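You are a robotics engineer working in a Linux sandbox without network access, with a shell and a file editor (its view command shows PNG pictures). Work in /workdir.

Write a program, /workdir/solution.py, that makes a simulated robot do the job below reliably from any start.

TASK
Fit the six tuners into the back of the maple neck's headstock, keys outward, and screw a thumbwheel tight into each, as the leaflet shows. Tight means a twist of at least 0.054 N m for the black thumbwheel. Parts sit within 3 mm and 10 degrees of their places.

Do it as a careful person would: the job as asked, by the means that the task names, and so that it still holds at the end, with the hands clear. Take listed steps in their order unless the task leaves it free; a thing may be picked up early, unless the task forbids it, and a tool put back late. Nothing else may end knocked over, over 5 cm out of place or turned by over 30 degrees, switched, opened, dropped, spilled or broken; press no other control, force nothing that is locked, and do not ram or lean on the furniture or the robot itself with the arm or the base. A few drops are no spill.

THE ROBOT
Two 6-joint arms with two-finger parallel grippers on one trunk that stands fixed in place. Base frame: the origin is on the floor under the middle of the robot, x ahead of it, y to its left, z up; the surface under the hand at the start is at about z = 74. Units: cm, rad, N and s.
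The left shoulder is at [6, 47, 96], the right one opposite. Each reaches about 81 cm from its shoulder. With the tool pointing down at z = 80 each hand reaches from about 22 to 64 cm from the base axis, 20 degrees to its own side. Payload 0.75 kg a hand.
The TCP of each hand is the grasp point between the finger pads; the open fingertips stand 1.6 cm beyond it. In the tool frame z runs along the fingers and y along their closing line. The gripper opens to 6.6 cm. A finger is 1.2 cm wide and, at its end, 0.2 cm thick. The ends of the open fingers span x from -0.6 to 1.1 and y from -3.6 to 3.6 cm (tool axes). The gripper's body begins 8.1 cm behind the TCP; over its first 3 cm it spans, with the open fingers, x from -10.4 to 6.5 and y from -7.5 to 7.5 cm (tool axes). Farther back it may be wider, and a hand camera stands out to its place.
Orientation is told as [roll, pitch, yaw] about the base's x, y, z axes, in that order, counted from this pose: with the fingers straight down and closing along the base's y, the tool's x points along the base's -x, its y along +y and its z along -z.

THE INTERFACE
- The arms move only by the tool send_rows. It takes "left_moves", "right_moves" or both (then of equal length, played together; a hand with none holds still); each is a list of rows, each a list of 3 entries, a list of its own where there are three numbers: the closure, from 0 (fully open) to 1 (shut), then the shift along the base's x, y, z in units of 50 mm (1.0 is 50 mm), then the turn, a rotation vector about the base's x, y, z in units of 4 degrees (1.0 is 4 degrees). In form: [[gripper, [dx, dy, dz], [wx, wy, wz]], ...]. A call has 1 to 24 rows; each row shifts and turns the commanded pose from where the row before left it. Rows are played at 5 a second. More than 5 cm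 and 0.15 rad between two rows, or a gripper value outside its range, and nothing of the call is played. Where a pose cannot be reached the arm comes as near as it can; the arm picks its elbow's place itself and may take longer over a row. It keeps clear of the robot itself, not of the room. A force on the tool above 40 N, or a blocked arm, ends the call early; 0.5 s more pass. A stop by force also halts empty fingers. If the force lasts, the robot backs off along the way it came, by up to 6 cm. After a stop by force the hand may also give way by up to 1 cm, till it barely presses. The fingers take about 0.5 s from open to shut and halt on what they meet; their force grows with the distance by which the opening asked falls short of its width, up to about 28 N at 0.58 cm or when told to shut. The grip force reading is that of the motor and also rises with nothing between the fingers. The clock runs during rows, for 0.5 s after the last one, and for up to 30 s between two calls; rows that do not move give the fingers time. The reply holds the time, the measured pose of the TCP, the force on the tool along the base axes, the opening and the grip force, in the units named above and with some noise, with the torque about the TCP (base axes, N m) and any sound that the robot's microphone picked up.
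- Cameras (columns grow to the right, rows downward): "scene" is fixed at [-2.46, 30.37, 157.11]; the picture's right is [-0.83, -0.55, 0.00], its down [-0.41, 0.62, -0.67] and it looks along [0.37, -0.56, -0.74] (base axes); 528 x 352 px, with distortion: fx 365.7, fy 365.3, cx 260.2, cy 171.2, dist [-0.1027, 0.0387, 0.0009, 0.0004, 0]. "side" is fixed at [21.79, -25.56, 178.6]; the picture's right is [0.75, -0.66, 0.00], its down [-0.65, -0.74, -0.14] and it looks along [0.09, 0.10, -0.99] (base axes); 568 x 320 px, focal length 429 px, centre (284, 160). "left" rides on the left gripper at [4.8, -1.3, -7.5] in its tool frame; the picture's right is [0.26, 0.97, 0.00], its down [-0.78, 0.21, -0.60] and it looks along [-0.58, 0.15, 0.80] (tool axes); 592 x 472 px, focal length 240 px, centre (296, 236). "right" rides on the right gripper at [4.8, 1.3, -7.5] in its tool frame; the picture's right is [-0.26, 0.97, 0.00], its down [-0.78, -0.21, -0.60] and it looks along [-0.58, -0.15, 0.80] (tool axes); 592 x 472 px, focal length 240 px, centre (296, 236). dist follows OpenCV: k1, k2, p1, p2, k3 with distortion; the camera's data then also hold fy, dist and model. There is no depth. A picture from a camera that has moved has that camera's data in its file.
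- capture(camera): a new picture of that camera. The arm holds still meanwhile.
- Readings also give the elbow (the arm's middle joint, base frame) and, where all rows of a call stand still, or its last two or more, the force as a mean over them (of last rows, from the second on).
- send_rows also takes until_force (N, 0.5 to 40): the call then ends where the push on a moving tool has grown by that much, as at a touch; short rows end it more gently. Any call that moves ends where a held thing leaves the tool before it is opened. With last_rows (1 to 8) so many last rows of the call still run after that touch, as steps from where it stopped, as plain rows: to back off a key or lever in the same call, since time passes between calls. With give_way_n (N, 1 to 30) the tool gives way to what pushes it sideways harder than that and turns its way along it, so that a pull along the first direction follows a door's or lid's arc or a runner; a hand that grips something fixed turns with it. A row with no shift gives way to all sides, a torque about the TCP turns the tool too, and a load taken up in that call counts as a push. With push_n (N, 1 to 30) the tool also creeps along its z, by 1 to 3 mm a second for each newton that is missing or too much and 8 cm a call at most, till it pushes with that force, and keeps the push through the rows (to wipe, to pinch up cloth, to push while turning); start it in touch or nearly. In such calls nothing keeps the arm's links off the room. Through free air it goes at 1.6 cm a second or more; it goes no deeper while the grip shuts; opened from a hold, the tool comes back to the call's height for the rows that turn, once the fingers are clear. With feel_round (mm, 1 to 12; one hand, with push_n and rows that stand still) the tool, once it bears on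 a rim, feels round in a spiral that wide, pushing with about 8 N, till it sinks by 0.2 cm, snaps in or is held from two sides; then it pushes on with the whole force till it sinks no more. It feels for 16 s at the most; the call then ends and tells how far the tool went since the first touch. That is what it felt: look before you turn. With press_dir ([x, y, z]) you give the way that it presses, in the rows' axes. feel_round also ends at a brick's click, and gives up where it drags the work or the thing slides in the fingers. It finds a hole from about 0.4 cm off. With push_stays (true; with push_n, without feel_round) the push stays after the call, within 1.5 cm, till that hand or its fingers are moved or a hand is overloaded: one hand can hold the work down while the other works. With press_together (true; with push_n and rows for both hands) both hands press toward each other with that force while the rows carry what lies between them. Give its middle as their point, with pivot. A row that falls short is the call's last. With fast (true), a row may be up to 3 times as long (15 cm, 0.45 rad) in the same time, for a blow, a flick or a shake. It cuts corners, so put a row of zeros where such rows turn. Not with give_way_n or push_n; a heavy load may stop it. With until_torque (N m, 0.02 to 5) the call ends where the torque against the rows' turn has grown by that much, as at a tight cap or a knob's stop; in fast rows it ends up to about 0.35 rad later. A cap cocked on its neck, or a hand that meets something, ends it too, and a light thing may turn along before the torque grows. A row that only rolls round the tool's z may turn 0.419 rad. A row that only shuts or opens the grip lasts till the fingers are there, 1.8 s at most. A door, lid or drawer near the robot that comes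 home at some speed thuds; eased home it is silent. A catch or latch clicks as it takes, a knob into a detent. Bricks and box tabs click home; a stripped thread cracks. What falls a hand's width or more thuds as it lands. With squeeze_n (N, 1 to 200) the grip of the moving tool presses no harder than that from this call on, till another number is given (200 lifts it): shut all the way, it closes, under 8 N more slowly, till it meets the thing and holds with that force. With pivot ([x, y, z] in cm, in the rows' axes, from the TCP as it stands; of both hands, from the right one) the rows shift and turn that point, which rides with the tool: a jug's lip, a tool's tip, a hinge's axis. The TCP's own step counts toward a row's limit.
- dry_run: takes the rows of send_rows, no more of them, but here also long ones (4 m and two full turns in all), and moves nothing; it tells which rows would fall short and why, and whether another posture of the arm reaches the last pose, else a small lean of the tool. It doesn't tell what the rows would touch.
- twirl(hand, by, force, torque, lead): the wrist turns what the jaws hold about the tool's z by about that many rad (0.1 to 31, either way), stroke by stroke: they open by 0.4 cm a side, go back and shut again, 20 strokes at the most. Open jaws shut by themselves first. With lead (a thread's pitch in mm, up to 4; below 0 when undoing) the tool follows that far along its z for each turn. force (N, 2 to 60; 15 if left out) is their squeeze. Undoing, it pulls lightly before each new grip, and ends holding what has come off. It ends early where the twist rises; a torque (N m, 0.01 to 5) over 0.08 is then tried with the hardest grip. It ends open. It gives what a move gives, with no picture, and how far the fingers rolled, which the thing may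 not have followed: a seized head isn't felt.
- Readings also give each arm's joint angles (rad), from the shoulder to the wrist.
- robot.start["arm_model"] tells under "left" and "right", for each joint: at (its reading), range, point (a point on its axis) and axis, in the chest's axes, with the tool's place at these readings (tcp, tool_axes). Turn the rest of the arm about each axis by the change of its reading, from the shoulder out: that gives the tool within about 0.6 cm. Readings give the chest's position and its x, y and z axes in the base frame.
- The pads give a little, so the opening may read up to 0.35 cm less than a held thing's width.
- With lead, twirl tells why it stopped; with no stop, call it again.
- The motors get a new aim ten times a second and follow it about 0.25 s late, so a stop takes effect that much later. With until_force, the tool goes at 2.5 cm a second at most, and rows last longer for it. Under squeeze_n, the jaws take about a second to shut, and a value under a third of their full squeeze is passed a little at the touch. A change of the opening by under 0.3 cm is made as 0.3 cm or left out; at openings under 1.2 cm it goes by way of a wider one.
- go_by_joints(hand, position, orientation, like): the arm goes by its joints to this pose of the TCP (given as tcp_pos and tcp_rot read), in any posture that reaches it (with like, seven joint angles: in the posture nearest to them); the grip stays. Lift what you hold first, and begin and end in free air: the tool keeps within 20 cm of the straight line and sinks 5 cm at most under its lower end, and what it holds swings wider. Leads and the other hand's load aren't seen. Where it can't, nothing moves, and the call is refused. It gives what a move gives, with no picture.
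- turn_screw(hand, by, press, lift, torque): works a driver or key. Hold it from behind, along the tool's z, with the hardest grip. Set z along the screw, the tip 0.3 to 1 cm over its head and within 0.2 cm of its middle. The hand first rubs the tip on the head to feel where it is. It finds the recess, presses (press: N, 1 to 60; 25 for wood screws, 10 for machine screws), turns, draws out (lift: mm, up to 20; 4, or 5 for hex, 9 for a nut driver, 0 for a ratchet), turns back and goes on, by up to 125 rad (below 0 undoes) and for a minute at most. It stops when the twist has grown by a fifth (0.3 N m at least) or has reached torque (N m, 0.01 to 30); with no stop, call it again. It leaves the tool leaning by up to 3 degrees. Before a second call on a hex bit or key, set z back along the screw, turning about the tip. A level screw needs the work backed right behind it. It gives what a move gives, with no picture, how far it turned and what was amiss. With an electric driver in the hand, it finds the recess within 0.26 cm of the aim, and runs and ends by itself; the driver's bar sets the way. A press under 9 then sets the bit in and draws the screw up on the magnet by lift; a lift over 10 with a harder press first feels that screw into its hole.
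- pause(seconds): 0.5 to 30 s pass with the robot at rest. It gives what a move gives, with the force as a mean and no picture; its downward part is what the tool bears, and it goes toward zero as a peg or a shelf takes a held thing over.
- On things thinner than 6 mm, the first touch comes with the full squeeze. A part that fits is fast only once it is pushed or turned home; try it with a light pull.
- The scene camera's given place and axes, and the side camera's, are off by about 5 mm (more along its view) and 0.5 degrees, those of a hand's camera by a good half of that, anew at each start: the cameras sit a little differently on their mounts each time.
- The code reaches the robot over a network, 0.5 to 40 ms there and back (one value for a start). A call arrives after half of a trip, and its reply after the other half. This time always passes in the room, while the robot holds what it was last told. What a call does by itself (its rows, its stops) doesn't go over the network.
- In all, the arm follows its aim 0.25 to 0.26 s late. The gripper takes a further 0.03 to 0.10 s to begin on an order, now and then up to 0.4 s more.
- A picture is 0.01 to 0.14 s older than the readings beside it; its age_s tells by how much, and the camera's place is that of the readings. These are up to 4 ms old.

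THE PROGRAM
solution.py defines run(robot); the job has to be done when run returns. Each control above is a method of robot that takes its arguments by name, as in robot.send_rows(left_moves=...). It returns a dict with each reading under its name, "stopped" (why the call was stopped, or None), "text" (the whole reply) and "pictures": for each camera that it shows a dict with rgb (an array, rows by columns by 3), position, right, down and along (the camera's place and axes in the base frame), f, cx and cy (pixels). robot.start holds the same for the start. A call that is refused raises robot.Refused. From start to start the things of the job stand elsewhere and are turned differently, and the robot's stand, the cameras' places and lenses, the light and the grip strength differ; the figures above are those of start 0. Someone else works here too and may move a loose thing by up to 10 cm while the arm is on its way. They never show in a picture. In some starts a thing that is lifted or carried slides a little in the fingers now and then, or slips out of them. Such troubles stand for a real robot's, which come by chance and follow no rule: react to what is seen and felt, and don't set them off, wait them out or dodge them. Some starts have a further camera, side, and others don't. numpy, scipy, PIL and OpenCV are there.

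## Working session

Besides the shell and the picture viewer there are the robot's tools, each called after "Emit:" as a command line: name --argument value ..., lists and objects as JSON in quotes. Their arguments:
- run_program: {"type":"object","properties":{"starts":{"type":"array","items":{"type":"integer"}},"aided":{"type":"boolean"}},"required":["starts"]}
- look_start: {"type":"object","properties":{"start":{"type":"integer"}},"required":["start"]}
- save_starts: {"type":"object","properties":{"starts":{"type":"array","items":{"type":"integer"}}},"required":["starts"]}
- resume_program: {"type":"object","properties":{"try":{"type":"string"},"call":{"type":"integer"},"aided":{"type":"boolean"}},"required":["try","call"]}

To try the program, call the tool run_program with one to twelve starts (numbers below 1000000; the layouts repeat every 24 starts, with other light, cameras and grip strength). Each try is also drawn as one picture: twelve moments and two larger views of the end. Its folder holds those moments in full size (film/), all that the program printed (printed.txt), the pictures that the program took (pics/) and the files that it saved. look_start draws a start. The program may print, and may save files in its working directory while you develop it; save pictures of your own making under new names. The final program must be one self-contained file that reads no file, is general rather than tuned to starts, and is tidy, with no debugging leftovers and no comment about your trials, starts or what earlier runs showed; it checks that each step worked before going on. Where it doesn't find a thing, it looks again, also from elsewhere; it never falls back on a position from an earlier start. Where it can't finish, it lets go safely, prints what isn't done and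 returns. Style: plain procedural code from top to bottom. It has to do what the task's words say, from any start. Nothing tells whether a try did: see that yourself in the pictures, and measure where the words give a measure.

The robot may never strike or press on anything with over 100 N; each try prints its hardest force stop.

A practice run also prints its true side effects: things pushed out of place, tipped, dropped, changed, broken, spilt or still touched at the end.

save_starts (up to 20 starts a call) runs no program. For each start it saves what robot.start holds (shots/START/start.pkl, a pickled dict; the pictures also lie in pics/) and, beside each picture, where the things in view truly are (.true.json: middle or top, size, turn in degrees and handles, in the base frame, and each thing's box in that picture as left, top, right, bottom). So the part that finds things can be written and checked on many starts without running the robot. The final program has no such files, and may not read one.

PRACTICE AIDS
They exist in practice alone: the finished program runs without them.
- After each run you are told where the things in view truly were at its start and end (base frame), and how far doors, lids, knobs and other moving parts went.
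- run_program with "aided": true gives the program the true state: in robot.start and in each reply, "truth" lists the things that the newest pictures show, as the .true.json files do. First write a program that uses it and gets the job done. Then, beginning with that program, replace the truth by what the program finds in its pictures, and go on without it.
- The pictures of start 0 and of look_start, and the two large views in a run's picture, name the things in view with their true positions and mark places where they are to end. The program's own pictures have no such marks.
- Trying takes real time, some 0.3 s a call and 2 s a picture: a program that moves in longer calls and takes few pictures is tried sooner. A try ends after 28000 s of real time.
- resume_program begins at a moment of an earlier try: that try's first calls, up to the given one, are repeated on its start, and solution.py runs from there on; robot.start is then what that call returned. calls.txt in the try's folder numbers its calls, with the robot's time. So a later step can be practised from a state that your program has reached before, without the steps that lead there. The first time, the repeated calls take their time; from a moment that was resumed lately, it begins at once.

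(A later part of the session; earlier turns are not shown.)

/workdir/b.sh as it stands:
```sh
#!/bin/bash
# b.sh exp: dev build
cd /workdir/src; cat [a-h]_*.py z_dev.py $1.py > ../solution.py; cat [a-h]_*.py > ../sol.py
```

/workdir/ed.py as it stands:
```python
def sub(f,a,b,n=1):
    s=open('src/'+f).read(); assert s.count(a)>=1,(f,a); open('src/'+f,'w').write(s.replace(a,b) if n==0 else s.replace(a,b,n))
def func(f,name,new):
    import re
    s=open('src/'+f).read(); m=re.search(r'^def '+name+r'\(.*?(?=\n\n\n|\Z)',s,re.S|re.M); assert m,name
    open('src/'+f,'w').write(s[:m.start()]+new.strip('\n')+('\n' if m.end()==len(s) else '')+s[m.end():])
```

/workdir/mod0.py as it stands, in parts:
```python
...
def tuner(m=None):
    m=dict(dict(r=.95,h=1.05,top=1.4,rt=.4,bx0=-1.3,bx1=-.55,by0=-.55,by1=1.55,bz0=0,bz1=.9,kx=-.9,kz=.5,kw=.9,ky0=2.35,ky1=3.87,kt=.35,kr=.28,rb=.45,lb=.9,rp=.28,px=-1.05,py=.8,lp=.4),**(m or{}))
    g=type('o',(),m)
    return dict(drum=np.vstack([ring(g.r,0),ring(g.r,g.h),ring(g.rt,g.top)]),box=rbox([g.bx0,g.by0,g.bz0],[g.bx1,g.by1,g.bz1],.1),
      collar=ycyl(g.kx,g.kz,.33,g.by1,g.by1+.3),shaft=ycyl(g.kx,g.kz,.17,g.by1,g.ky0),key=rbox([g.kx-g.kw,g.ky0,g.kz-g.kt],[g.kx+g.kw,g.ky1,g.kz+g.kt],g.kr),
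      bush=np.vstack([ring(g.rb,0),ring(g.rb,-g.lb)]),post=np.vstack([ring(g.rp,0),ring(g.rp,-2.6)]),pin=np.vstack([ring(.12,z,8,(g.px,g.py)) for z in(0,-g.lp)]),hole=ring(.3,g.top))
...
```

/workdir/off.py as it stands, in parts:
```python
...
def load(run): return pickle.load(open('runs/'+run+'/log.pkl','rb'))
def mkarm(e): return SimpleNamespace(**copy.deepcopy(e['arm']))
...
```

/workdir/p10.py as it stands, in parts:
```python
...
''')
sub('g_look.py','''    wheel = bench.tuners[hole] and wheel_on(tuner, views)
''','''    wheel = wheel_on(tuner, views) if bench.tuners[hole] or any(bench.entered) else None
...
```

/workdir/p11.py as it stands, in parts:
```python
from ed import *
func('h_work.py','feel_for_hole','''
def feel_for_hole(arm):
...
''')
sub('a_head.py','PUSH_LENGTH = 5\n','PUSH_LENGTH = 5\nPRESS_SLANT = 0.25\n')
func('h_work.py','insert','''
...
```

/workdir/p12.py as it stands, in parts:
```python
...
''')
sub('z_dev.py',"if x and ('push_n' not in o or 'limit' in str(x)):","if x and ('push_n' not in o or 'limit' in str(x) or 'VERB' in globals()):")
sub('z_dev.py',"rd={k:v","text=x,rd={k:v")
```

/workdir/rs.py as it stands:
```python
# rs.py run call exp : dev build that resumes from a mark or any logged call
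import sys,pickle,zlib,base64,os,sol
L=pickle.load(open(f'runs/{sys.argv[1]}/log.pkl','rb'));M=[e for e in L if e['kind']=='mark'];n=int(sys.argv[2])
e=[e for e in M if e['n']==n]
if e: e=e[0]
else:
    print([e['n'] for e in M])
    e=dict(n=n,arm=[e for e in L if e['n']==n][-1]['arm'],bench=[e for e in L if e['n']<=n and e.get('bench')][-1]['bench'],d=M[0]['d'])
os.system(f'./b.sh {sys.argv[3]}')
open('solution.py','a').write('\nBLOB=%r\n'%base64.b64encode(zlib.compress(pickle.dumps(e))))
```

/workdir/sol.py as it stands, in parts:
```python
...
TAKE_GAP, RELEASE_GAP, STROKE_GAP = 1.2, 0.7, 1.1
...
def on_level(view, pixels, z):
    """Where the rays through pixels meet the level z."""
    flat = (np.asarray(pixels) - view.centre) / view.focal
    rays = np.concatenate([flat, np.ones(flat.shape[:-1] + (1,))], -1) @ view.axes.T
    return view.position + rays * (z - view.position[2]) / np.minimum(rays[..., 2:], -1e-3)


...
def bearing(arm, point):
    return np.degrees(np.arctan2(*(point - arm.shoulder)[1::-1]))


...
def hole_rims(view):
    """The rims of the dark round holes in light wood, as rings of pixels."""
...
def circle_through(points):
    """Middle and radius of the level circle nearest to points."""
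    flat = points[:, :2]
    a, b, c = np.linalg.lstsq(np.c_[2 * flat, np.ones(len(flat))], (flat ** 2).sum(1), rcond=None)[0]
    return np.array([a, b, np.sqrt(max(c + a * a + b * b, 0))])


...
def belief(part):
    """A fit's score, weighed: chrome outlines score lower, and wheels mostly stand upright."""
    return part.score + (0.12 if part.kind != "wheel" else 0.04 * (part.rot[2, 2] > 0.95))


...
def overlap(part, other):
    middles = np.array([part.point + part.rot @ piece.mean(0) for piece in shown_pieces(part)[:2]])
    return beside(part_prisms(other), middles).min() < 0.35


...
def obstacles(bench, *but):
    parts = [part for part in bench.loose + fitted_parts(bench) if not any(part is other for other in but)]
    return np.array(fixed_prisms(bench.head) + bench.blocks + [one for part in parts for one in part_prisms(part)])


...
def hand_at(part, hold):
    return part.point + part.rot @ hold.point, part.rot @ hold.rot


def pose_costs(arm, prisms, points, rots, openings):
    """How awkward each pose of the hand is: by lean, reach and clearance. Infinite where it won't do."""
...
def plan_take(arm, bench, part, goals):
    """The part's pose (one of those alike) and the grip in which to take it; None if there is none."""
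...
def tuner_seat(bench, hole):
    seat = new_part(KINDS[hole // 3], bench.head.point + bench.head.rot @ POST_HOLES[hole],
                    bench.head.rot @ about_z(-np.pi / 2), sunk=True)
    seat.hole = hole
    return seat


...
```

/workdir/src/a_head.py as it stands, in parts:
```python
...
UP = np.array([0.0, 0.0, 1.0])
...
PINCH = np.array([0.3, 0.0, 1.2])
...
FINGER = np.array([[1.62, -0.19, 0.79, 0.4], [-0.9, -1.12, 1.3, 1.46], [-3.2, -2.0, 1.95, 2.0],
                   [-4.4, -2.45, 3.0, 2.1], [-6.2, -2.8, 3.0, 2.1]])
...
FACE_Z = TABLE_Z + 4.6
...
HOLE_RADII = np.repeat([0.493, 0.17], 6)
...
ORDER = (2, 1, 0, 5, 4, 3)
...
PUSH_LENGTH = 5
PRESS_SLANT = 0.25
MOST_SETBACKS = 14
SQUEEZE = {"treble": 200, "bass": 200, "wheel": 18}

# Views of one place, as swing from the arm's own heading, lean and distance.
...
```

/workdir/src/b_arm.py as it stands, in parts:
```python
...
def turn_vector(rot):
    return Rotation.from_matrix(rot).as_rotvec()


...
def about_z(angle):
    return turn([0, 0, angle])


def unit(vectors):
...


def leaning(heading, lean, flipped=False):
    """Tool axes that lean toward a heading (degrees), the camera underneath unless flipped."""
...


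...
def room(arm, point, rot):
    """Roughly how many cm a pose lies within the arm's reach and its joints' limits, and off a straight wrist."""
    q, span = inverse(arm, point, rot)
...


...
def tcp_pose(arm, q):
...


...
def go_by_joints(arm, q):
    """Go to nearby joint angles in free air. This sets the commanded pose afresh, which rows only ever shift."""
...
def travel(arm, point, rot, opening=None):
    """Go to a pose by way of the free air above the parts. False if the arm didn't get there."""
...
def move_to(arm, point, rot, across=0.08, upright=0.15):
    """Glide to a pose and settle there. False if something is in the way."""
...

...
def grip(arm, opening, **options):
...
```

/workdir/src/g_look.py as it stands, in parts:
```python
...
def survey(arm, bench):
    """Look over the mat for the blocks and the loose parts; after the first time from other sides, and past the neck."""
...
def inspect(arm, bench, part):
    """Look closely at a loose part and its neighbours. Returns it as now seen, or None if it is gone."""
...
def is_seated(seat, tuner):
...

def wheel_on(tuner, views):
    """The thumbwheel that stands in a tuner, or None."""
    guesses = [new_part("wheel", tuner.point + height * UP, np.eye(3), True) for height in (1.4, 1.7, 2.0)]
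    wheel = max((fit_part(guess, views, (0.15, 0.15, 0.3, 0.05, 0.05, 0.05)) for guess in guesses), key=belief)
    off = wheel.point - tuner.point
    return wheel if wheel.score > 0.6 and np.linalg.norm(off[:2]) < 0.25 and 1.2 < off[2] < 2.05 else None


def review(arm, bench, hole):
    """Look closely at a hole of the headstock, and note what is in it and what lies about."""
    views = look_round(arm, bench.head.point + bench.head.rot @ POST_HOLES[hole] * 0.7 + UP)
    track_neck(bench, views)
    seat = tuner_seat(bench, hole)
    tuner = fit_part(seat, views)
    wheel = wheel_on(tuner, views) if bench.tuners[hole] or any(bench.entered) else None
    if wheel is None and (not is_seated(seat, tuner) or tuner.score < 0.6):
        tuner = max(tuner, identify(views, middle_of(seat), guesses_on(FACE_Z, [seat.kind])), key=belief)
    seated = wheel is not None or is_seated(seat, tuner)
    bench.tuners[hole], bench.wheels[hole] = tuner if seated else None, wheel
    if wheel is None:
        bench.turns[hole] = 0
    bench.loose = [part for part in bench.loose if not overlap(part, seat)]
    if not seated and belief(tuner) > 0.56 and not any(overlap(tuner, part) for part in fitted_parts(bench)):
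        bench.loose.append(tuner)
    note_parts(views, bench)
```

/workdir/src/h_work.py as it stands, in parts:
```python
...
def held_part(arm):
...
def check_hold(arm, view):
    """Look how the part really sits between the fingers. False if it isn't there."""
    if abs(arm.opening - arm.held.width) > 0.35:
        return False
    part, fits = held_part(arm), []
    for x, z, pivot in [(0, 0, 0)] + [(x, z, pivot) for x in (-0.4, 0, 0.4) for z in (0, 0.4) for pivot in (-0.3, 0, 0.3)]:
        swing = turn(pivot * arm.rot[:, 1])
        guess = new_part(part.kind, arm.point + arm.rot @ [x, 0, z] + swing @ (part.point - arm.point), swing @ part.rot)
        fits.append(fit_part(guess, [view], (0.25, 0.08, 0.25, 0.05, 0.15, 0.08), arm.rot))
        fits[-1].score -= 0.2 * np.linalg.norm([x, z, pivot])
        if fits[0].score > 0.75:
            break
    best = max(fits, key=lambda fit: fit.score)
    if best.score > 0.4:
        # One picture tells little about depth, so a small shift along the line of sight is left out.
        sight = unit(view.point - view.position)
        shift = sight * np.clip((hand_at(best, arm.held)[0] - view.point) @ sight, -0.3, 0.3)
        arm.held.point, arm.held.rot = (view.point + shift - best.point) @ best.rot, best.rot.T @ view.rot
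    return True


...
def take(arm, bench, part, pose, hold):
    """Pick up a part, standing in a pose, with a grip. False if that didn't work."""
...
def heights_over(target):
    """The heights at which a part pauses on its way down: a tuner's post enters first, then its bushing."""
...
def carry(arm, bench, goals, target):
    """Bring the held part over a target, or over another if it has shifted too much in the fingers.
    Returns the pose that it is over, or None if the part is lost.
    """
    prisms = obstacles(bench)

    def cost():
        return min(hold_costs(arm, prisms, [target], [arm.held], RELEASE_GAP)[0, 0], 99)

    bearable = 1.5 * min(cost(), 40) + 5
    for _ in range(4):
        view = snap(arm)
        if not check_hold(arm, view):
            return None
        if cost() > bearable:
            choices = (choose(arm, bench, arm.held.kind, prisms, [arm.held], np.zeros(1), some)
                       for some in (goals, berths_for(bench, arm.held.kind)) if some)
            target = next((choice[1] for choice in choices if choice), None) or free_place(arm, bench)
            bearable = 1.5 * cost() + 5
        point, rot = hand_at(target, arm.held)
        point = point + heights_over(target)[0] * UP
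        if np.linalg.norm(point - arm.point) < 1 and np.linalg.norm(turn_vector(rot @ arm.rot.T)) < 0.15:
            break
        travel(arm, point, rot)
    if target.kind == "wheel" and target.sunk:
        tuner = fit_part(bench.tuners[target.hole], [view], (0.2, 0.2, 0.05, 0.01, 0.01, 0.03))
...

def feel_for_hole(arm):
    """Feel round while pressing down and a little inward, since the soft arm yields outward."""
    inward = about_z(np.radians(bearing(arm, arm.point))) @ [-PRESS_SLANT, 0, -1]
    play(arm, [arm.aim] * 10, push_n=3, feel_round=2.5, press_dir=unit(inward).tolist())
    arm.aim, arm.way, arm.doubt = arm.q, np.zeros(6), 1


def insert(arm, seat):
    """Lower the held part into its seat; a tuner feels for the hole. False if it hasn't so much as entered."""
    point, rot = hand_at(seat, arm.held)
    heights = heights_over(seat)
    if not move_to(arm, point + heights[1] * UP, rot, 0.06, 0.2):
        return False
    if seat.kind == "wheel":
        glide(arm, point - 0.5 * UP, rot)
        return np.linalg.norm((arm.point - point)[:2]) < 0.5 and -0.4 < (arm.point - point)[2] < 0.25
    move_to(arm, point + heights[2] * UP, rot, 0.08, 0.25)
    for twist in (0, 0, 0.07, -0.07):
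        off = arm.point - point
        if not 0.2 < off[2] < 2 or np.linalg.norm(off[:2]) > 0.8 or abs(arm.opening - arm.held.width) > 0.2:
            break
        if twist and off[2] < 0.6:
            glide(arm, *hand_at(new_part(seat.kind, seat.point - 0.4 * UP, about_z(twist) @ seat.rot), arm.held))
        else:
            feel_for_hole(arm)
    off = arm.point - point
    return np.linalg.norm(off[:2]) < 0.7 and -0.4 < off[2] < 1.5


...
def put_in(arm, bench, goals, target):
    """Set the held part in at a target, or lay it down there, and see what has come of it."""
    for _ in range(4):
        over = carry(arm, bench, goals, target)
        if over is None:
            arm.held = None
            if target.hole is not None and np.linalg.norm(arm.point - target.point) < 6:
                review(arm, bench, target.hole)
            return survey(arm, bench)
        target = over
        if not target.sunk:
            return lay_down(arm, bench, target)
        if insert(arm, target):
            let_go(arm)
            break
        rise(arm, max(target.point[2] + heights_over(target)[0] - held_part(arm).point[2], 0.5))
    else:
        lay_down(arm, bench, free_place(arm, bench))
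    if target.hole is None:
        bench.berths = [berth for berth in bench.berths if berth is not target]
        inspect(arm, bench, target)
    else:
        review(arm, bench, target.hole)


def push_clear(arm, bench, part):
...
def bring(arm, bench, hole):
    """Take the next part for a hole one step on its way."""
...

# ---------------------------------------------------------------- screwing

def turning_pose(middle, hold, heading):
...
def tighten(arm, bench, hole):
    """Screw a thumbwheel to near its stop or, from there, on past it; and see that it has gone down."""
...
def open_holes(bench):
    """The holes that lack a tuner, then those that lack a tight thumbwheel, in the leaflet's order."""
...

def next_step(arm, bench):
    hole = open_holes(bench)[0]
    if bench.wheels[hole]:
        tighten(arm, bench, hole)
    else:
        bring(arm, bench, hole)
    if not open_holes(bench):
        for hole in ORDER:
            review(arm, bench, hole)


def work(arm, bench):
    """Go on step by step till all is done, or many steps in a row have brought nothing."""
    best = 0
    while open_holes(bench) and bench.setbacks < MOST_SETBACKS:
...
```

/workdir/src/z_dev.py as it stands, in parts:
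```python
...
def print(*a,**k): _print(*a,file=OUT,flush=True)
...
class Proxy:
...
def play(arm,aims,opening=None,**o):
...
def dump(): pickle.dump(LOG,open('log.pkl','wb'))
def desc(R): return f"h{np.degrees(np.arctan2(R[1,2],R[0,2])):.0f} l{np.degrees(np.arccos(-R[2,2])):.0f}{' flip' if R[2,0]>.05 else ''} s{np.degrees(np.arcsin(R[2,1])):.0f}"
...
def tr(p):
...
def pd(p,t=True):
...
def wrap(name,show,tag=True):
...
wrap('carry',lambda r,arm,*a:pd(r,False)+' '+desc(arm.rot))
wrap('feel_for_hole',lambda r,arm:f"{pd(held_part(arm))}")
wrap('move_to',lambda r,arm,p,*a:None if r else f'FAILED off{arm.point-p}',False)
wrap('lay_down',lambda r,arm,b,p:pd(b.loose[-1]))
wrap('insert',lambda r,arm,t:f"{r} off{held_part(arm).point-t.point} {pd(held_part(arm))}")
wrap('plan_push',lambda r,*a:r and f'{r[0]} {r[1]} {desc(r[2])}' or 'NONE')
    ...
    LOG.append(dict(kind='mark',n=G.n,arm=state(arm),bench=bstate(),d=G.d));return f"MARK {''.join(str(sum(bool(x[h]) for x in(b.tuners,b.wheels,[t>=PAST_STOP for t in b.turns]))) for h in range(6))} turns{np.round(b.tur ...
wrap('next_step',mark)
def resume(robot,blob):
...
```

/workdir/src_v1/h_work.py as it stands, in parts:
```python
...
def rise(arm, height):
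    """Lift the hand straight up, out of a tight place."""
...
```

```bash
cd /workdir; cp -r src src_v4; cat > e14.py <<'E'
from ed import *
sub('h_work.py',"fits[-1].score -= 0.2 * np.linalg.norm([x, z, pivot])","fits[-1].score -= 0.4 * np.linalg.norm([x, z, pivot])")
sub('a_head.py',"PRESS_SLANT = 0.25\n","PRESS_SLANT = 0.25\n# Where to aim at a hole, try after try: outward and sideways from its middle.\nAIMS = ((0, 0), (-0.15, 0), (-0.25, -0.12), (0, 0.15))\n")
func('h_work.py','feel_for_hole','''
def press_down(arm, rows, **options):
    """Press down and a little inward, since the soft arm yields outward."""
    inward = about_z(np.radians(bearing(arm, arm.point))) @ [-PRESS_SLANT, 0, -1]
    play(arm, [arm.aim] * rows, press_dir=unit(inward).tolist(), **options)
    arm.aim, arm.way, arm.doubt = arm.q, np.zeros(6), 1
''')
sub('h_work.py',"            feel_for_hole(arm)\n","            press_down(arm, 10, push_n=3, feel_round=2.5)\n")
sub('h_work.py','def insert(arm, seat):','def insert(arm, seat, aim):')
sub('h_work.py','''    point, rot = hand_at(seat, arm.held)
    heights = heights_over(seat)
''','''    point, rot = hand_at(seat, arm.held)
    point, heights = point + about_z(np.radians(bearing(arm, point))) @ [*aim, 0], heights_over(seat)
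''')
sub('h_work.py','''    for _ in range(4):
        over = carry(arm, bench, goals, target)
        if over is None:
            arm.held = None
            if target.hole is not None and np.linalg.norm(arm.point - target.point) < 6:
                review(arm, bench, target.hole)
            return survey(arm, bench)
''','''    for aim in AIMS:
        over = carry(arm, bench, goals, target)
        if over is None:
            arm.held = None
            survey(arm, bench)
            break
''')
sub('h_work.py',"        if insert(arm, target):","        if insert(arm, target, aim):")
sub('h_work.py','''    if target.hole is None:
        bench.berths = [berth for berth in bench.berths if berth is not target]
        inspect(arm, bench, target)
    else:
        review(arm, bench, target.hole)
''','''    if target.hole is not None:
        review(arm, bench, target.hole)
    elif over:
        bench.berths = [berth for berth in bench.berths if berth is not target]
        inspect(arm, bench, target)
''')
sub('h_work.py','''# ---------------------------------------------------------------- screwing
''','''def press_home(arm, bench, tuner):
    """Press on a tuner's dome with the lower edge of the shut fingertips."""
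    rots = np.array([leaning(heading, lean) for heading in range(-30, 91, 10) for lean in range(0, 66, 5)])
    points = tuner.point + tuner.rot @ [0, 0, 1.4] - rots @ (np.array([FINGER[0, 2], 0, FINGER[0, 0]]) - PINCH)
    best = pose_costs(arm, obstacles(bench, tuner), points, rots, np.zeros(len(rots))).argmin()
    if travel(arm, points[best] + 2 * UP, rots[best], 0) and move_to(arm, points[best] + 0.4 * UP, rots[best], 0.15, 0.2):
        press_down(arm, 20, push_n=6)
    rise(arm, 2)


def clear_hole(arm, bench, hole, part):
    """Deal with a part that hangs askew in a hole or lies over it: press it home, or take it anew, or push it off."""
    seat = tuner_seat(bench, hole)
    plan = part.kind == seat.kind and plan_take(arm, bench, part, [seat])
    nearly = part.kind == seat.kind and np.linalg.norm(turn_vector(part.rot @ seat.rot.T)) < 0.22
    if plan and not (nearly and bench.setbacks % 2):
        if take(arm, bench, part, *plan[:2]):
            return put_in(arm, bench, [seat], plan[2])
    elif part.kind == seat.kind and part.rot[2, 2] > 0.9:
        press_home(arm, bench, part)
    else:
        push_clear(arm, bench, part)
    review(arm, bench, hole)


# ---------------------------------------------------------------- screwing
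''')
func('h_work.py','next_step','''
def next_step(arm, bench):
    hole = open_holes(bench)[0]
    in_the_way = [part for part in bench.loose if overlap(part, tuner_seat(bench, hole)) and part.point[2] > FACE_Z - 0.5]
    if bench.wheels[hole]:
        tighten(arm, bench, hole)
    elif in_the_way and not bench.tuners[hole]:
        clear_hole(arm, bench, hole, in_the_way[0])
    else:
        bring(arm, bench, hole)
    if not open_holes(bench):
        for hole in ORDER:
            review(arm, bench, hole)
''')
sub('g_look.py','def wheel_on(','''def is_empty(seat, views):
    """Whether a view shows the whole rim of a seat's hole."""
    circles = [circle_through(on_level(view, rim, FACE_Z)) for view in views for rim in hole_rims(view)]
    return any(np.linalg.norm(circle - [*seat.point[:2], HOLE_RADII[0]]) < 0.35 for circle in circles)


def wheel_on(''')
sub('g_look.py',"    seated = wheel is not None or is_seated(seat, tuner)\n","    empty = wheel is None and is_empty(seat, views)\n    seated = wheel is not None or (not empty and is_seated(seat, tuner))\n")
sub('g_look.py',"    if not seated and belief(tuner) > 0.56 and not any(","    if not seated and not empty and not any(")
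sub('z_dev.py',"wrap('feel_for_hole',lambda r,arm:f\"{pd(held_part(arm))}\")","wrap('press_down',lambda r,arm,*a:f\"{pd(held_part(arm))}\" if arm.held else f\"{arm.point} f{arm.reading['right_contact_force']}\")\nwrap('press_home',lambda r,arm,b,p:f\"{pd(p)} {desc(arm.rot)}\")")
sub('z_dev.py',"wrap('insert',lambda r,arm,t:","wrap('insert',lambda r,arm,t,*a:")
E
python3 e14.py; cat > src/x11.py <<'E'
def run(robot):
    robot=Proxy(robot)
    try:
        arm,bench=resume(robot,BLOB)
        for _ in range(NSTEP): next_step(arm,bench)
    finally: dump()
NSTEP=2
E
python3 rs.py 033_start98 91 x11; python3 -c "import sol"
```

```text
(no output)
```

Emit:
resume_program --try "033_start98" --call 91 --aided true

```text
start 98: the program ran to its end; ended at 207 s after 35 calls; force stops 0; side effects: none; picture: runs/034_start98/film.png
truly, at the start (base frame, cm): treble side tuner middle [37.0, -1.8, 75.3], turned 97.0 degrees; treble side tuner middle [54.9, 0.3, 76.6], turned -80.0 degrees; treble side tuner middle [55.9, -5.1, 76.6], turned -80.0 degrees; bass side tuner middle [46.7, 4.5, 76.6], turned -80.0 degrees; bass side tuner middle [47.7, -0.9, 76.6], turned -80.0 degrees; bass side tuner middle [47.1, -15.2, 75.3], turned 164.0 degrees; black thumbwheel middle [41.7, -11.6, 74.8], turned 92.0 degrees; black thumbwheel middle [54.4, -40.1, 74.8], turned -78.0 degrees; black thumbwheel middle [54.5, -20.4, 74.8], turned -138.0 degrees; black thumbwheel middle [57.2, -13.0, 74.8], turned 64.0 degrees; black thumbwheel middle [39.4, -37.4, 74.8], turned 108.0 degrees; black thumbwheel middle [55.8, -28.2, 74.8], turned -82.0 degrees; tuner block middle [51.3, -0.5, 75.6], turned -80.0 degrees; thumbwheel block middle [48.3, -27.0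, 74.8], turned -90.0 degrees; red tape gun middle [55.6, 19.4, 76.9], turned 2.0 degrees
truly, at the end (base frame, cm): treble side tuner middle [37.0, -1.8, 75.3], turned 97.0 degrees; treble side tuner middle [54.6, 0.3, 76.6], turned -85.0 degrees; treble side tuner middle [68.6, -0.5, 78.0], turned -89.0 degrees; bass side tuner middle [46.4, 4.5, 76.6], turned -80.0 degrees; bass side tuner middle [47.4, -0.9, 76.6], turned -80.0 degrees; bass side tuner middle [47.1, -15.2, 75.3], turned 164.0 degrees; black thumbwheel middle [41.7, -11.6, 74.8], turned 92.0 degrees; black thumbwheel middle [54.4, -40.1, 74.8], turned -78.0 degrees; black thumbwheel middle [54.5, -20.4, 74.8], turned -138.0 degrees; black thumbwheel middle [57.2, -13.0, 74.8], turned 64.0 degrees; black thumbwheel middle [55.8, -28.2, 74.8], turned -82.0 degrees; tuner block middle [51.0, -0.5, 75.6], turned -80.0 degrees; red tape gun middle [55.6, 19.4, 76.9], turned 2.0 degrees; thumbwheel block middle [48.3, -27.0, 74.8], turned -90.0 degrees; maple guitar neck middle [64.3, -29.2, 77.6], turned -90.0 degrees; tuner leaflet middle [82.2, -19.9, 87.3], turned -92.0 degrees
truly, parts that move: brown carton back bottom flap turns from 90 (shut) to 0 (open) degrees: 0 at the start, 0 to 0 on the way, 0 at the end; brown carton back wall turns from 90 (shut) to 0 (open) degrees: 178 at the start, 178 to 178 on the way, 178 at the end
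```

```bash
cd /workdir; cat runs/034_start98/out.txt | cut -c1-220; python3 t42.py 034_start98 91 110
```

```text
[96 160s c0] press_down: [67.54 -1.02 80.44] f[5.4, -1.2, 10.9]
[97 162s c0] press_home: t*[67.65 -0.93 78.63] y-81 t4 s0.58 |true[-0.37 -0.19  0.08] y-88 t0 h39 l63 s-0
[105 174s c1] review: 2 head[64.79 -4.68] true[array([64.3, -5. ])] n=11 t*[67.45 -0.78 78.59] y-88 t1 s0.69 |true[-0.29 -0.17 -0.  ] y-89 t0
[105 174s c1] next_step: MARK 001000 turns[0 0 0 0 0 0]
[111 184s c4] inspect: t*[53.81 -0.22 77.23] y-80 t1 s0.75 |true[-0.27 -0.14 -0.03] y-80 t0 n=11
[126 207s c0] take: False w2.38 h38 l50 s1 open3.6 
[126 207s c6] next_step: MARK 001000 turns[0 0 0 0 0 0]
92 press [67.66 -1.05 82.57] dq  lead [-1. -0.  2. -5. -4.  8.] o 0.0 [68.6, -0.5, 78.1] -86.0 9
93 press [67.76 -0.98 81.44] dq [  0.  29. -16.  17. -20. -13.] lead [ 2.  4. -1.  1. -5. -3.] o 0.0 [68.6, -0.5, 78.0] -88.0 0
94 press [67.63 -0.65 81.59] dq [  6.  -0.   2. -13. -12.  12.] lead [  1.   4.  15.  14.  -9. -15.] o 0.0 [68.6, -0.5, 78.0] -88.0 0
95 press [67.7  -1.   81.13] dq [ -4.  -0.  14.  17. -12. -16.] lead [-1.  4. 13.  2. -4.  1.] o 0.0 [68.6, -0.5, 78.0] -88.0 0
96 press [67.54 -1.02 80.44] dq [   3.   -7.   85.  507. -136. -502.] lead [  -5.   11.  -72. -505.  132.  504.] o 0.0 [68.6, -0.5, 78.0] -88.0 0
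97 press [66.94 -1.87 80.31] dq [  -6.  -46.   82.  131.    1. -137.] lead [   6.    1.  -58. -326.   20.  333.] o 0.0 [68.6, -0.5, 78.0] -88.0 0
98 revie [66.06 -2.29 79.93] dq [  -0.  -33.   54. -132.   21.  129.] lead [   6.  -23.  -30. -163.    6.  167.] o 0.0 [68.6, -0.5, 78.0] -89.0 0
100 revie [57.29 -1.22 87.37] dq [  300.   -14.  -365. -1572.  1031.  2055.] lead [ 2. -9.  0. -8. -1.  8.] o 6.58 [54.9, 0.3, 76.6] -80.0 0
102 revie [65.65 -3.48 83.25] dq [ -293.    59.   -22.   784.  -403. -1239.] lead [ -1.   0. -19.   0.   5.  -1.] o 6.58 [68.6, -0.5, 78.0] -89.0 0
104 revie [ 65.06 -11.15  88.44] dq [ -274.   -45.   -39.   748.   428. -1187.] lead [-2. 10. -4.  9. -1. -3.] o 6.58 [68.6, -0.5, 78.0] -89.0 0
106 inspe [54.47 -0.92 82.47] dq [ 293.   56.  -54. -360.   79.  264.] lead [  1. -24.  48.   4. -25.  -6.] o 6.58 [54.9, 0.3, 76.6] -80.0 0
108 inspe [54.19 -0.77 82.42] dq [ 118. -134.  238. -399. -195.  928.] lead [1. 0. 2. 2. 4. 3.] o 6.58 [54.9, 0.3, 76.6] -80.0 0
110 inspe [53.16 -0.76 82.78] dq [ 125.   26.  -32. -414.   94.  981.] lead [ 2. -1. 12. -5. -7.  8.] o 6.58 [54.9, 0.3, 76.6] -80.0 0
```

```bash
cd /workdir; python3 - <<'E'
from off import *
L=load('034_start98')
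for e in L:
    if e['kind']=='go' and e['n']<=100:
        A=mkarm(e);print(e['n'],e['t'],e['rd']['right_tcp_pos'],e['rd']['right_tcp_rot'],e['rd']['right_joint angles'],e['rd']['right_contact_force'],'room',room(A,A.point,A.rot).round(2),'aim',tcp_pose(A,A.aim)[0].round(2),e['text'])
E
sed -n 90,102p runs/034_start98/calls.txt | cut -c1-300
```

```text
92 151.4 [66.58, -1.45, 83.36] [-0.091, -1.033, 0.805] [0.628, 1.169, 0.0, 0.695, 0.25, 0.251, -0.333] [7.5, 5.0, -2.6] room 0.76 aim [67.04 -1.26 86.01] []
93 153.4 [66.67, -1.37, 82.23] [-0.087, -1.04, 0.799] [0.628, 1.199, 0.0, 0.679, 0.264, 0.23, -0.344] [-20.1, -9.4, 2.7] room 0.33 aim [67.03 -0.98 84.69] []
94 154.4 [66.53, -1.04, 82.37] [-0.096, -1.049, 0.808] [0.635, 1.197, 0.0, 0.681, 0.248, 0.218, -0.328] [1.5, 0.2, 1.4] room 0.34 aim [66.71 -0.83 84.14] []
95 155.4 [66.59, -1.38, 81.92] [-0.092, -1.047, 0.8] [0.632, 1.197, 0.0, 0.696, 0.262, 0.208, -0.342] [8.1, 4.6, -0.4] room 0.34 aim [66.88 -1.33 83.68] []
96 159.9 [66.33, -1.38, 81.17] [-0.107, -1.117, 0.808] [0.634, 1.19, 0.0, 0.782, 0.766, 0.072, -0.841] [5.4, -1.2, 10.9] room -0.11 aim [66.88 -1.33 83.68] []
97 161.7 [65.73, -2.24, 81.06] [-0.101, -1.088, 0.805] [0.628, 1.143, 0.0, 0.864, 0.881, 0.072, -0.963] [1.3, 0.4, -0.4] room -0.1 aim [66.65 -1.15 85.58] []
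98 163.2 [64.88, -2.67, 80.72] [-0.084, -1.046, 0.799] [0.628, 1.112, 0.0, 0.918, 0.77, 0.093, -0.853] [3.1, 1.5, -2.8] room 0.15 aim [65.76 -1.65 86.  ] []
100 168.4 [56.46, -1.15, 88.75] [-0.07, -0.845, -0.015] [0.927, 1.098, 0.0, 0.553, -0.796, 1.122, 1.196] [-7.3, -11.2, -3.9] room 0.48 aim [56.64 -0.81 91.75] []
90 148.2 s send_rows
91 148.2 s capture
92 151.4 s send_rows
93 153.4 s send_rows
94 154.4 s send_rows
95 155.4 s send_rows
96 159.9 s send_rows
97 161.7 s send_rows
98 163.2 s send_rows
99 164.0 s go_by_joints
100 168.4 s send_rows
101 168.4 s capture
102 171.3 s send_rows
```

```bash
cd /workdir; python3 - <<'E'
from off import *
import glob
for f in sorted(glob.glob('runs/033*/log.pkl')):
    L=[e for e in pickle.load(open(f,'rb')) if e['kind']=='go']
    for i,e in enumerate(L[:-5]):
        if e['tag']=='feel_for_hole' and L[i+1]['tag']=='let_go':
            A=mkarm(e);X=about_z(np.radians(bearing(A,A.point)))
            print(f[9:-8],e['n'],*[((mkarm(x).point-A.point)@X).round(1) for x in L[i+1:i+5]],[t[:60] for t in e['text']][:1] if i<60 else '')
E
```

```text
start100 69 [ 0. -0.  0.] [0. 0. 0.] [-0.1  0.2  1.6] [-0.1  0.4  2.9] ['the right tool went since the first touch: [0.0, -0.03, -0.0']
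start100 114 [0. 0. 0.] [ 0.1  0.4 -0. ] [0.3 1.7 2.2] [0.4 2.1 3.3] 
start100 157 [-0. -0.  0.] [-0.  -0.3  0.1] [-0.2 -0.6  1.8] [-0.3 -0.6  3.5] 
start100 192 [0. 0. 0.] [-0.2  0.1 -0.2] [-0.3  0.7  1.4] [-0.4  1.2  3. ] 
start100 229 [-0.  0.  0.] [-0.1  0.3 -0.1] [-0.4  0.9  1.4] [-0.7  1.1  3.2] 
start100 267 [0. 0. 0.] [ 0.1 -0.4  0. ] [ 0.1 -0.6  2.1] [-0.  -0.8  3.4] 
start103 75 [-0.  0. -0.] [0. 0. 0.] [-0.1 -0.1 -0. ] [-0.7 -0.4 -0. ] []
start103 119 [0.  0.  0.1] [0.1 0.  0.2] [0.5 0.1 3.7] [-4.5 -4.1  7. ] 
start103 183 [-0.  0.  0.] [-0.   0.1  0.1] [-0.6 -0.1  0.9] [-1.1 -0.5  2.6] 
start103 228 [ 0. -0.  0.] [0.1 0.  0.1] [ 0.5 -0.   3.4] [-1.4 -2.5  4. ] 
start103 260 [0. 0. 0.] [-0. -0. -0.] [-0.5  0.2  1.1] [-0.8  0.5  2.7] 
start103 329 [0. 0. 0.] [-0.  -0.6 -0.2] [-0.1 -1.   1.4] [-0.4 -1.4  2.8] 
start108 68 [ 0.  -0.   0.1] [0.1 0.1 0.2] [0.6 0.2 3.7] [-1.8 -1.   5.2] ['the right tool went since the first touch: [-0.07, -0.06, -0']
start108 166 [ 0.1 -0.1  0. ] [ 0.3 -0.2  0. ] [ 0.4 -0.3  1.5] [ 0.5 -0.7  3.1] 
start108 207 [-0.  0.  0.] [-0.1  0.3  0.1] [-0.3  0.8  1.9] [-0.6  0.8  3. ] 
start108 246 [-0.1 -0.   0. ] [-0.1  0.1  0. ] [-0.3  0.1  1.8] [-0.4  0.2  3.6] 
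start108 311 [ 0.1 -0.   0.2] [ 0.3 -0.1  0.4] [ 0.7 -0.2  3.4] [ 0.2 -0.4  4. ] 
start108 375 [-0.  0.  0.] [-0.   0.1  0.1] [-0.3  0.1  1.5] [-0.6  0.1  3. ] 
start110 81 [0. 0. 0.] [ 0.1 -0.   0.1] [0.6 0.1 3.7] [-2.5 -1.2  4.2] ['the right tool went since the first touch: [-0.2, -0.22, -0.']
start110 115 [ 0.1 -0.   0.1] [ 0.1 -0.1  0.1] [ 0.4 -0.2  3.3] [-3.1 -0.1  4.5] 
start110 269 [ 0.  0. -0.] [ 0.3 -0.1  0.4] [ 0.9 -0.4  4.1] [-1.1 -0.   4.7] 
start110 438 [0. 0. 0.] [ 0.1 -0.   0.1] [ 0.4 -0.1  3.4] [0.3 1.  4.7] 
start110 476 [ 0.  0. -0.] [0.  0.1 0. ] [-0.1  0.3  1.8] [-0.1  0.6  3.1] 
start110 512 [-0.  0. -0.] [0.  0.1 0.1] [-0.3 -0.1  2. ] [-0.7 -0.1  3.5] 
start110 550 [-0.  0. -0.] [ 0.1 -0.1  0. ] [ 0.6 -0.3  3.2] [ 1.9 -1.   4.5] 
start113 70 [-0.1  0.1 -0. ] [-0.3  0.1 -0.3] [-0.9 -0.1  0.9] [-1.4  0.   2.5] ['the right tool went since the first touch: [0.14, 0.05, -0.1']
start113 112 [ 0.  0. -0.] [ 0.   0.4 -0.1] [0.2 0.8 2. ] [0.2 1.2 3.6] 
start113 148 [ 0.  0. -0.] [0.1 0.  0. ] [-0.1  0.1  1.6] [-0.3  0.2  3. ] 
start113 196 [0. 0. 0.] [0.1 0.  0.2] [0.5 0.2 3.6] [-1.2 -1.2  4.9] 
start113 235 [0. 0. 0.] [ 0.1 -0.   0.1] [0.7 0.1 3.6] [-0.1 -0.2  4.9] 
start113 292 [ 0.  0. -0.] [0. 0. 0.] [ 0.4 -0.1  3.1] [ 1.6 -0.4  4.9] 
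start114 71 [-0.  -0.   0.1] [-0.1  0.5  0.1] [-0.4  0.4  1.7] [-0.7  0.2  3.1] ['the right tool went since the first touch: [-0.08, 0.11, -0.']
start114 115 [0.1 0.  0. ] [0.2 0.2 0.1] [0.3 0.5 1.9] [0.4 0.9 3.3] 
start114 150 [ 0. -0.  0.] [0.  0.3 0.1] [-0.2  0.6  1.8] [-0.3  0.4  3.2] 
start114 189 [-0. -0.  0.] [-0.1 -0.   0. ] [-0.1  0.1  2.1] [-0.2  0.3  3.9] 
start114 224 [ 0.  -0.   0.2] [ 0.3 -0.1  0.5] [ 0.5 -0.2  2.4] [ 0.6 -0.3  3.5] 
start114 298 [-0. -0.  0.] [ 0.   0.1 -0. ] [-0.  -0.   1.6] [-0.2 -0.1  3.1] 
start116 87 [-0.  0. -0.] [-0.2 -0.3 -0.1] [-0.5 -0.4  1.2] [-0.9 -0.3  2.7] ['the right tool went since the first touch: [0.25, 0.09, -0.0']
start116 126 [-0.  0.  0.] [-0.   0.1  0. ] [-0.1 -0.   2. ] [-0.3 -0.   3.6] 
start116 188 [0.  0.1 0.2] [ 0.2 -0.   0.4] [ 0.6 -0.1  3.6] [-0.8  1.3  4.1] 
start116 227 [ 0.2 -0.   0.3] [ 0.2 -0.1  0.3] [ 0.9 -0.2  4.1] [-0.1 -3.4  4.6] 
start116 260 [-0.  0.  0.] [-0.  0.  0.] [-0.   0.   2.2] [-0.   0.1  3.4] 
start116 319 [ 0. -0.  0.] [ 0.  -0.   0.1] [ 0.4 -0.1  2.9] [ 0.9 -0.2  4.2] 
start98 80 [ 0.5 -0.2  1. ] [ 0.5 -0.2  1.1] [ 1.2 -0.1  4.9] [-8.1 -7.1  8.7] ['the right tool went since the first touch: [-0.09, -0.1, -0.']
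start98 233 [ 0.  0. -0.] [-0.   0.  -0.1] [-0.3 -0.   1.4] [-0.4 -0.3  4.2] 
start98 281 [0.  0.  0.1] [0.1 0.  0.3] [0.6 0.  3.8] [-6.4 -5.1  7.3] 
```

```bash
cd /workdir; python3 - <<'E'
from off import *
import glob,re,collections
for f in sorted(glob.glob('runs/033*/log.pkl'))[::2]+['runs/033_start98/log.pkl','runs/033_start103/log.pkl']:
    L=[e for e in pickle.load(open(f,'rb')) if e['kind']=='go']
    for i,e in enumerate(L[:-5]):
        if e['tag']=='feel_for_hole' and L[i+1]['tag']=='let_go':
            A=mkarm(e);X=about_z(np.radians(bearing(A,A.point)))
            print(f[9:-8],e['n'],f"{e['t']-L[i-1]['t']:.0f}s",((mkarm(L[i+3]).point-A.point)@X).round(1),(np.array(e['rd']['right_contact_force'])@X).round(0),(A.point-mkarm(L[i-1]).point).round(1),[re.sub(r'the right tool went since the first touch: ','',t)[:150] for t in e['text']])
E
```

```text
start100 69 20s [-0.1  0.2  1.6] [4. 3. 9.] [ 0.  -0.2 -1.4] ['[0.0, -0.03, -0.01]']
start100 114 19s [0.3 1.7 2.2] [-14.  -8.   6.] [-0.2 -0.1 -1.2] ['[-0.08, 0.1, -0.06]']
start100 157 19s [-0.2 -0.6  1.8] [10.  4. 13.] [-0.1 -0.  -1.4] ['[-0.03, 0.04, -0.06]']
start100 192 19s [-0.3  0.7  1.4] [13.  2. 12.] [-0.   0.1 -1.1] ['[-0.05, 0.2, -0.04]']
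start100 229 19s [-0.4  0.9  1.4] [ 0. -3.  8.] [ 0.1  0.1 -1. ] ['[0.04, 0.23, -0.02]']
start100 267 19s [ 0.1 -0.6  2.1] [-16.   3.   6.] [ 0.  -0.2 -1.5] ['[0.09, -0.09, -0.1]']
start108 68 5s [0.6 0.2 3.7] [ 1. -0.  1.] [-0.1 -0.1 -1. ] ['[-0.07, -0.06, -0.74]', 'stopped in row 10 (right hand): it sank and bears again, or is held from two sides; the commanded pose is now the measured one']
start108 166 20s [ 0.4 -0.3  1.5] [-20.   5.  10.] [ 0.1 -0.1 -1.6] ['[0.23, -0.01, -0.12]']
start108 207 20s [-0.3  0.8  1.9] [11. -8.  8.] [-0.   0.1 -1.1] ['[-0.13, 0.2, 0.0]']
start108 246 19s [-0.3  0.1  1.8] [-5. -1.  8.] [-0.  -0.  -1.3] ['[0.17, -0.01, -0.01]']
start108 311 6s [ 0.7 -0.2  3.4] [-2.  1.  1.] [-0.  -0.1 -1.2] ['[-0.07, -0.1, -0.77]', 'stopped in row 10 (right hand): it sank and bears again, or is held from two sides; the commanded pose is now the measured one']
start108 375 19s [-0.3  0.1  1.5] [ 3. -4. 10.] [ 0.2  0.  -1.2] ['[0.04, -0.02, -0.08]']
start113 70 20s [-0.9 -0.1  0.9] [19.  1.  6.] [ 0.1 -0.  -1.3] ['[0.14, 0.05, -0.12]']
start113 112 19s [0.2 0.8 2. ] [-20.  -6.   6.] [-0.1 -0.  -1.3] ['[-0.01, 0.11, -0.04]']
start113 148 19s [-0.1  0.1  1.6] [-12.  -2.   8.] [ 0.4 -0.1 -1.3] ['[0.3, 0.05, -0.04]']
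start113 196 8s [0.5 0.2 3.6] [-8. -2.  0.] [ 0.1  0.  -1.3] ['[0.06, 0.1, -0.9]', 'stopped in row 10 (right hand): it sank and bears again, or is held from two sides; the commanded pose is now the measured one']
start113 235 9s [0.7 0.1 3.6] [-4. -1.  0.] [-0.  -0.2 -1.3] ['[-0.16, -0.27, -0.89]', 'stopped in row 10 (right hand): it sank and bears again, or is held from two sides; the commanded pose is now the measured one']
start113 292 11s [ 0.4 -0.1  3.1] [-6.  2.  2.] [ 0.1 -0.2 -1.2] ['[-0.17, -0.18, -0.88]', 'stopped in row 10 (right hand): it sank and bears again, or is held from two sides; the commanded pose is now the measured one']
start116 87 19s [-0.5 -0.4  1.2] [-9.  1.  7.] [ 0.2  0.1 -1.2] ['[0.25, 0.09, -0.05]']
start116 126 19s [-0.1 -0.   2. ] [20.  3.  6.] [ 0.   0.1 -1.1] ['[-0.03, 0.2, -0.05]']
start116 188 10s [ 0.6 -0.1  3.6] [-4.  2. -0.] [-0.1 -0.  -0.9] ['[-0.33, -0.14, -0.87]', 'stopped in row 10 (right hand): it sank and bears again, or is held from two sides; the commanded pose is now the measured one']
start116 227 6s [ 0.9 -0.2  4.1] [-17.   3.   0.] [-0.2 -0.  -1.4] ['[-0.18, -0.04, -0.8]', 'stopped in row 10 (right hand): it sank and bears again, or is held from two sides; the commanded pose is now the measured one']
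start116 260 19s [-0.   0.   2.2] [-11.  -1.   9.] [-0.1  0.  -1.4] ['[-0.12, 0.14, -0.01]']
start116 319 7s [ 0.4 -0.1  2.9] [ 1. -1.  1.] [-0.1  0.1 -1. ] ['[-0.23, -0.15, -0.88]', 'stopped in row 10 (right hand): it sank and bears again, or is held from two sides; the commanded pose is now the measured one']
start98 80 13s [ 1.2 -0.1  4.9] [ 2. -1.  1.] [-0.3 -0.2 -1.5] ['[-0.09, -0.1, -0.14]', 'stopped in row 10 (right hand): it sank and bears again, or is held from two sides; the commanded pose is now the measured one']
start98 233 19s [-0.3 -0.   1.4] [-17.   2.  11.] [-0.3 -0.1 -1.3] ['[-0.36, 0.08, -0.04]']
start98 281 8s [0.6 0.  3.8] [ 3.  0. -3.] [-0.2 -0.3 -1.4] ['[-0.15, -0.09, -0.88]', 'stopped in row 10 (right hand): it sank and bears again, or is held from two sides; the commanded pose is now the measured one']
start103 75 12s [-0.1 -0.1 -0. ] [7. 4. 9.] [-0.2 -0.2 -1.5] []
start103 119 17s [0.5 0.1 3.7] [-5.  1.  3.] [-0.3 -0.1 -1.4] ['[-0.3, -0.21, -0.38]', 'stopped in row 10 (right hand): it sank and bears again, or is held from two sides; the commanded pose is now the measured one']
start103 183 23s [-0.6 -0.1  0.9] [4. 3. 9.] [ 0.  -0.  -1.3] ['[0.13, 0.02, -0.08]']
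start103 228 8s [ 0.5 -0.   3.4] [ 9. -1. -1.] [-0.1 -0.2 -1.3] ['[0.01, -0.33, -0.71]', 'stopped in row 10 (right hand): it sank and bears again, or is held from two sides; the commanded pose is now the measured one']
start103 260 21s [-0.5  0.2  1.1] [-9. -4.  8.] [ 0.1  0.  -1.3] ['[0.12, 0.07, -0.05]']
start103 329 20s [-0.1 -1.   1.4] [-24.  10.   9.] [ 0.  -0.2 -1.5] ['[0.23, 0.0, -0.05]']
```

```bash
cd /workdir; cat > src/x12.py <<'E'
VERB=1
def run(robot):
    robot=Proxy(robot)
    try:
        arm,bench=resume(robot,BLOB)
        p=arm.point;X=about_z(np.radians(bearing(arm,p)))
        def sh(t): print(t,arm.reading['time'],(arm.point-p)@X,arm.reading['right_contact_force']@X,arm.reading['text'].split('\n')[-1][:100],tr(held_part(arm)) if arm.held else '')
        sh('start')
        print(go_by_joints(arm,arm.q));sh('joints')
        print(arm.reading['text'])
        grip(arm,arm.held.width+RELEASE_GAP);sh('open')
        arm.held=None;rise(arm,2);sh('rise')
    finally: dump()
E
python3 rs.py 033_start100 114 x12
```

```text
[42, 80, 125, 168, 203, 240, 278, 314, 401, 451, 459, 503, 533, 607, 649, 688, 767, 781, 823, 855, 935, 970, 1002, 1079, 1123, 1148, 1174, 1202, 1237, 1313, 1390, 1391]
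```

Emit:
resume_program --try "033_start100" --call 114 --aided true

```text
start 100: the program ran to its end; ended at 201 s after 3 calls; force stops 0; side effects: none; picture: runs/035_start100/film.png
truly, at the start (base frame, cm): treble side tuner middle [43.1, 3.8, 76.6], turned -88.0 degrees; treble side tuner middle [43.4, -1.7, 76.6], turned -88.0 degrees; treble side tuner middle [43.6, -7.2, 76.6], turned -88.0 degrees; bass side tuner middle [35.8, 3.5, 76.6], turned -88.0 degrees; bass side tuner middle [36.0, -2.0, 76.6], turned -88.0 degrees; bass side tuner middle [36.3, -7.5, 76.6], turned -88.0 degrees; black thumbwheel middle [29.0, -26.9, 74.8], turned -49.0 degrees; black thumbwheel middle [34.0, -29.1, 75.6], turned -123.0 degrees; black thumbwheel middle [46.0, -42.0, 74.8], turned 51.0 degrees; black thumbwheel middle [32.7, -40.8, 74.8], turned -32.0 degrees; black thumbwheel middle [30.6, -15.2, 74.8], turned 65.0 degrees; black thumbwheel middle [47.1, -31.1, 74.8], turned -91.0 degrees; tuner block middle [39.7, -2.0, 75.6], turned -88.0 degrees; thumbwheel block middle [38.3, -27.0, 74.8], turned -90.0 degrees; maple guitar neck middle [54.3, -29.2, 77.6], turned -90.0 degrees; red tape gun middle [45.7, 19.4, 76.9], turned 2.0 degrees
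truly, at the end (base frame, cm): treble side tuner middle [58.3, -0.7, 78.0], turned -92.0 degrees; treble side tuner middle [58.3, -4.7, 78.0], turned -93.0 degrees; treble side tuner middle [43.6, -7.2, 76.6], turned -87.0 degrees; bass side tuner middle [35.7, 3.5, 76.6], turned -87.0 degrees; bass side tuner middle [36.0, -2.0, 76.6], turned -87.0 degrees; bass side tuner middle [36.2, -7.5, 76.6], turned -87.0 degrees; black thumbwheel middle [29.0, -26.9, 74.8], turned -49.0 degrees; black thumbwheel middle [34.0, -29.1, 75.6], turned -123.0 degrees; black thumbwheel middle [46.0, -42.0, 74.8], turned 51.0 degrees; black thumbwheel middle [32.7, -40.8, 74.8], turned -32.0 degrees; black thumbwheel middle [30.6, -15.2, 74.8], turned 65.0 degrees; black thumbwheel middle [47.1, -31.1, 74.8], turned -91.0 degrees; tuner block middle [39.7, -2.1, 75.6], turned -87.0 degrees; tuner leaflet middle [72.8, -17.7, 87.3], turned -95.0 degrees; maple guitar neck middle [54.2, -29.3, 77.6], turned -90.0 degrees; red tape gun middle [45.7, 19.4, 76.9], turned 2.0 degrees
truly, parts that move: brown carton right bottom flap turns from 90 (shut) to 0 (open) degrees: -0 at the start, -0 to -0 on the way, -0 at the end; brown carton back bottom flap turns from 90 (shut) to 0 (open) degrees: 0 at the start, 0 to 0 on the way, 0 at the end; brown carton right wall turns from 90 (shut) to 0 (open) degrees: 2 at the start, 2 to 2 on the way, 2 at the end
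```

```bash
cd /workdir; cat runs/035*/out.txt; python3 rs.py 033_start103 75 x12 >/dev/null
```

```text
start 197.7 [0. 0. 0.] [-14.53  -7.26   5.7 ] chest axes: [[1.0, 0.0, 0.0], [0.0, 1.0, 0.0], [0.0, 0.0, 1.0]]  |true[-0.03  0.02  0.12] y-93 t0
True
joints 198.4 [-0.03 -0.04  0.05] [-12.31  -2.62  -2.3 ] chest axes: [[1.0, 0.0, -0.0001], [0.0, 1.0, 0.0], [0.0001, 0.0, 1.0]]  |true[-0.03  0.07  0.07] y-93 t0
time: 198.4
left_tcp_pos: [27.72, 30.07, 108.93]
left_tcp_rot: [-0.002, 0.009, -0.002]
left_contact_force: [0.3, -0.5, -0.7]
left_moment: [-0.01, -0.03, 0.02]
left_gripper_width: 6.59
left_grip_force: 0.0
left_joint angles: [0.658, -0.271, 0.0, 1.761, 0.007, 1.656, 0.656]
left_elbow: [4.21, 48.41, 126.51]
right_tcp_pos: [56.56, -5.68, 80.29]
right_tcp_rot: [0.127, -0.614, -0.173]
right_contact_force: [-7.9, -9.8, -2.3]
right_moment: [0.2, -0.23, 0.16]
right_gripper_width: 2.22
right_grip_force: 31.0
right_joint angles: [0.81, 0.993, 0.0, 0.948, -0.592, 0.813, 1.271]
right_elbow: [25.6, -26.4, 107.41]
chest position: [0.01, 0.0, 96.0]
chest axes: [[1.0, 0.0, -0.0001], [0.0, 1.0, 0.0], [0.0001, 0.0, 1.0]]
open 199.5 [-0.02 -0.01  0.06] [ 8.59  1.53 -1.1 ] chest axes: [[1.0, 0.0, 0.0], [0.0, 1.0, 0.0], [0.0, 0.0, 1.0]]  |true[-0.02  0.05 -0.04] y-93 t0
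rise 201.3 [-0.15  0.04  1.73] [ 7.48  1.91 -2.5 ] chest axes: [[1.0, 0.0, 0.0], [0.0, 1.0, 0.0], [0.0, 0.0, 1.0]] 
```

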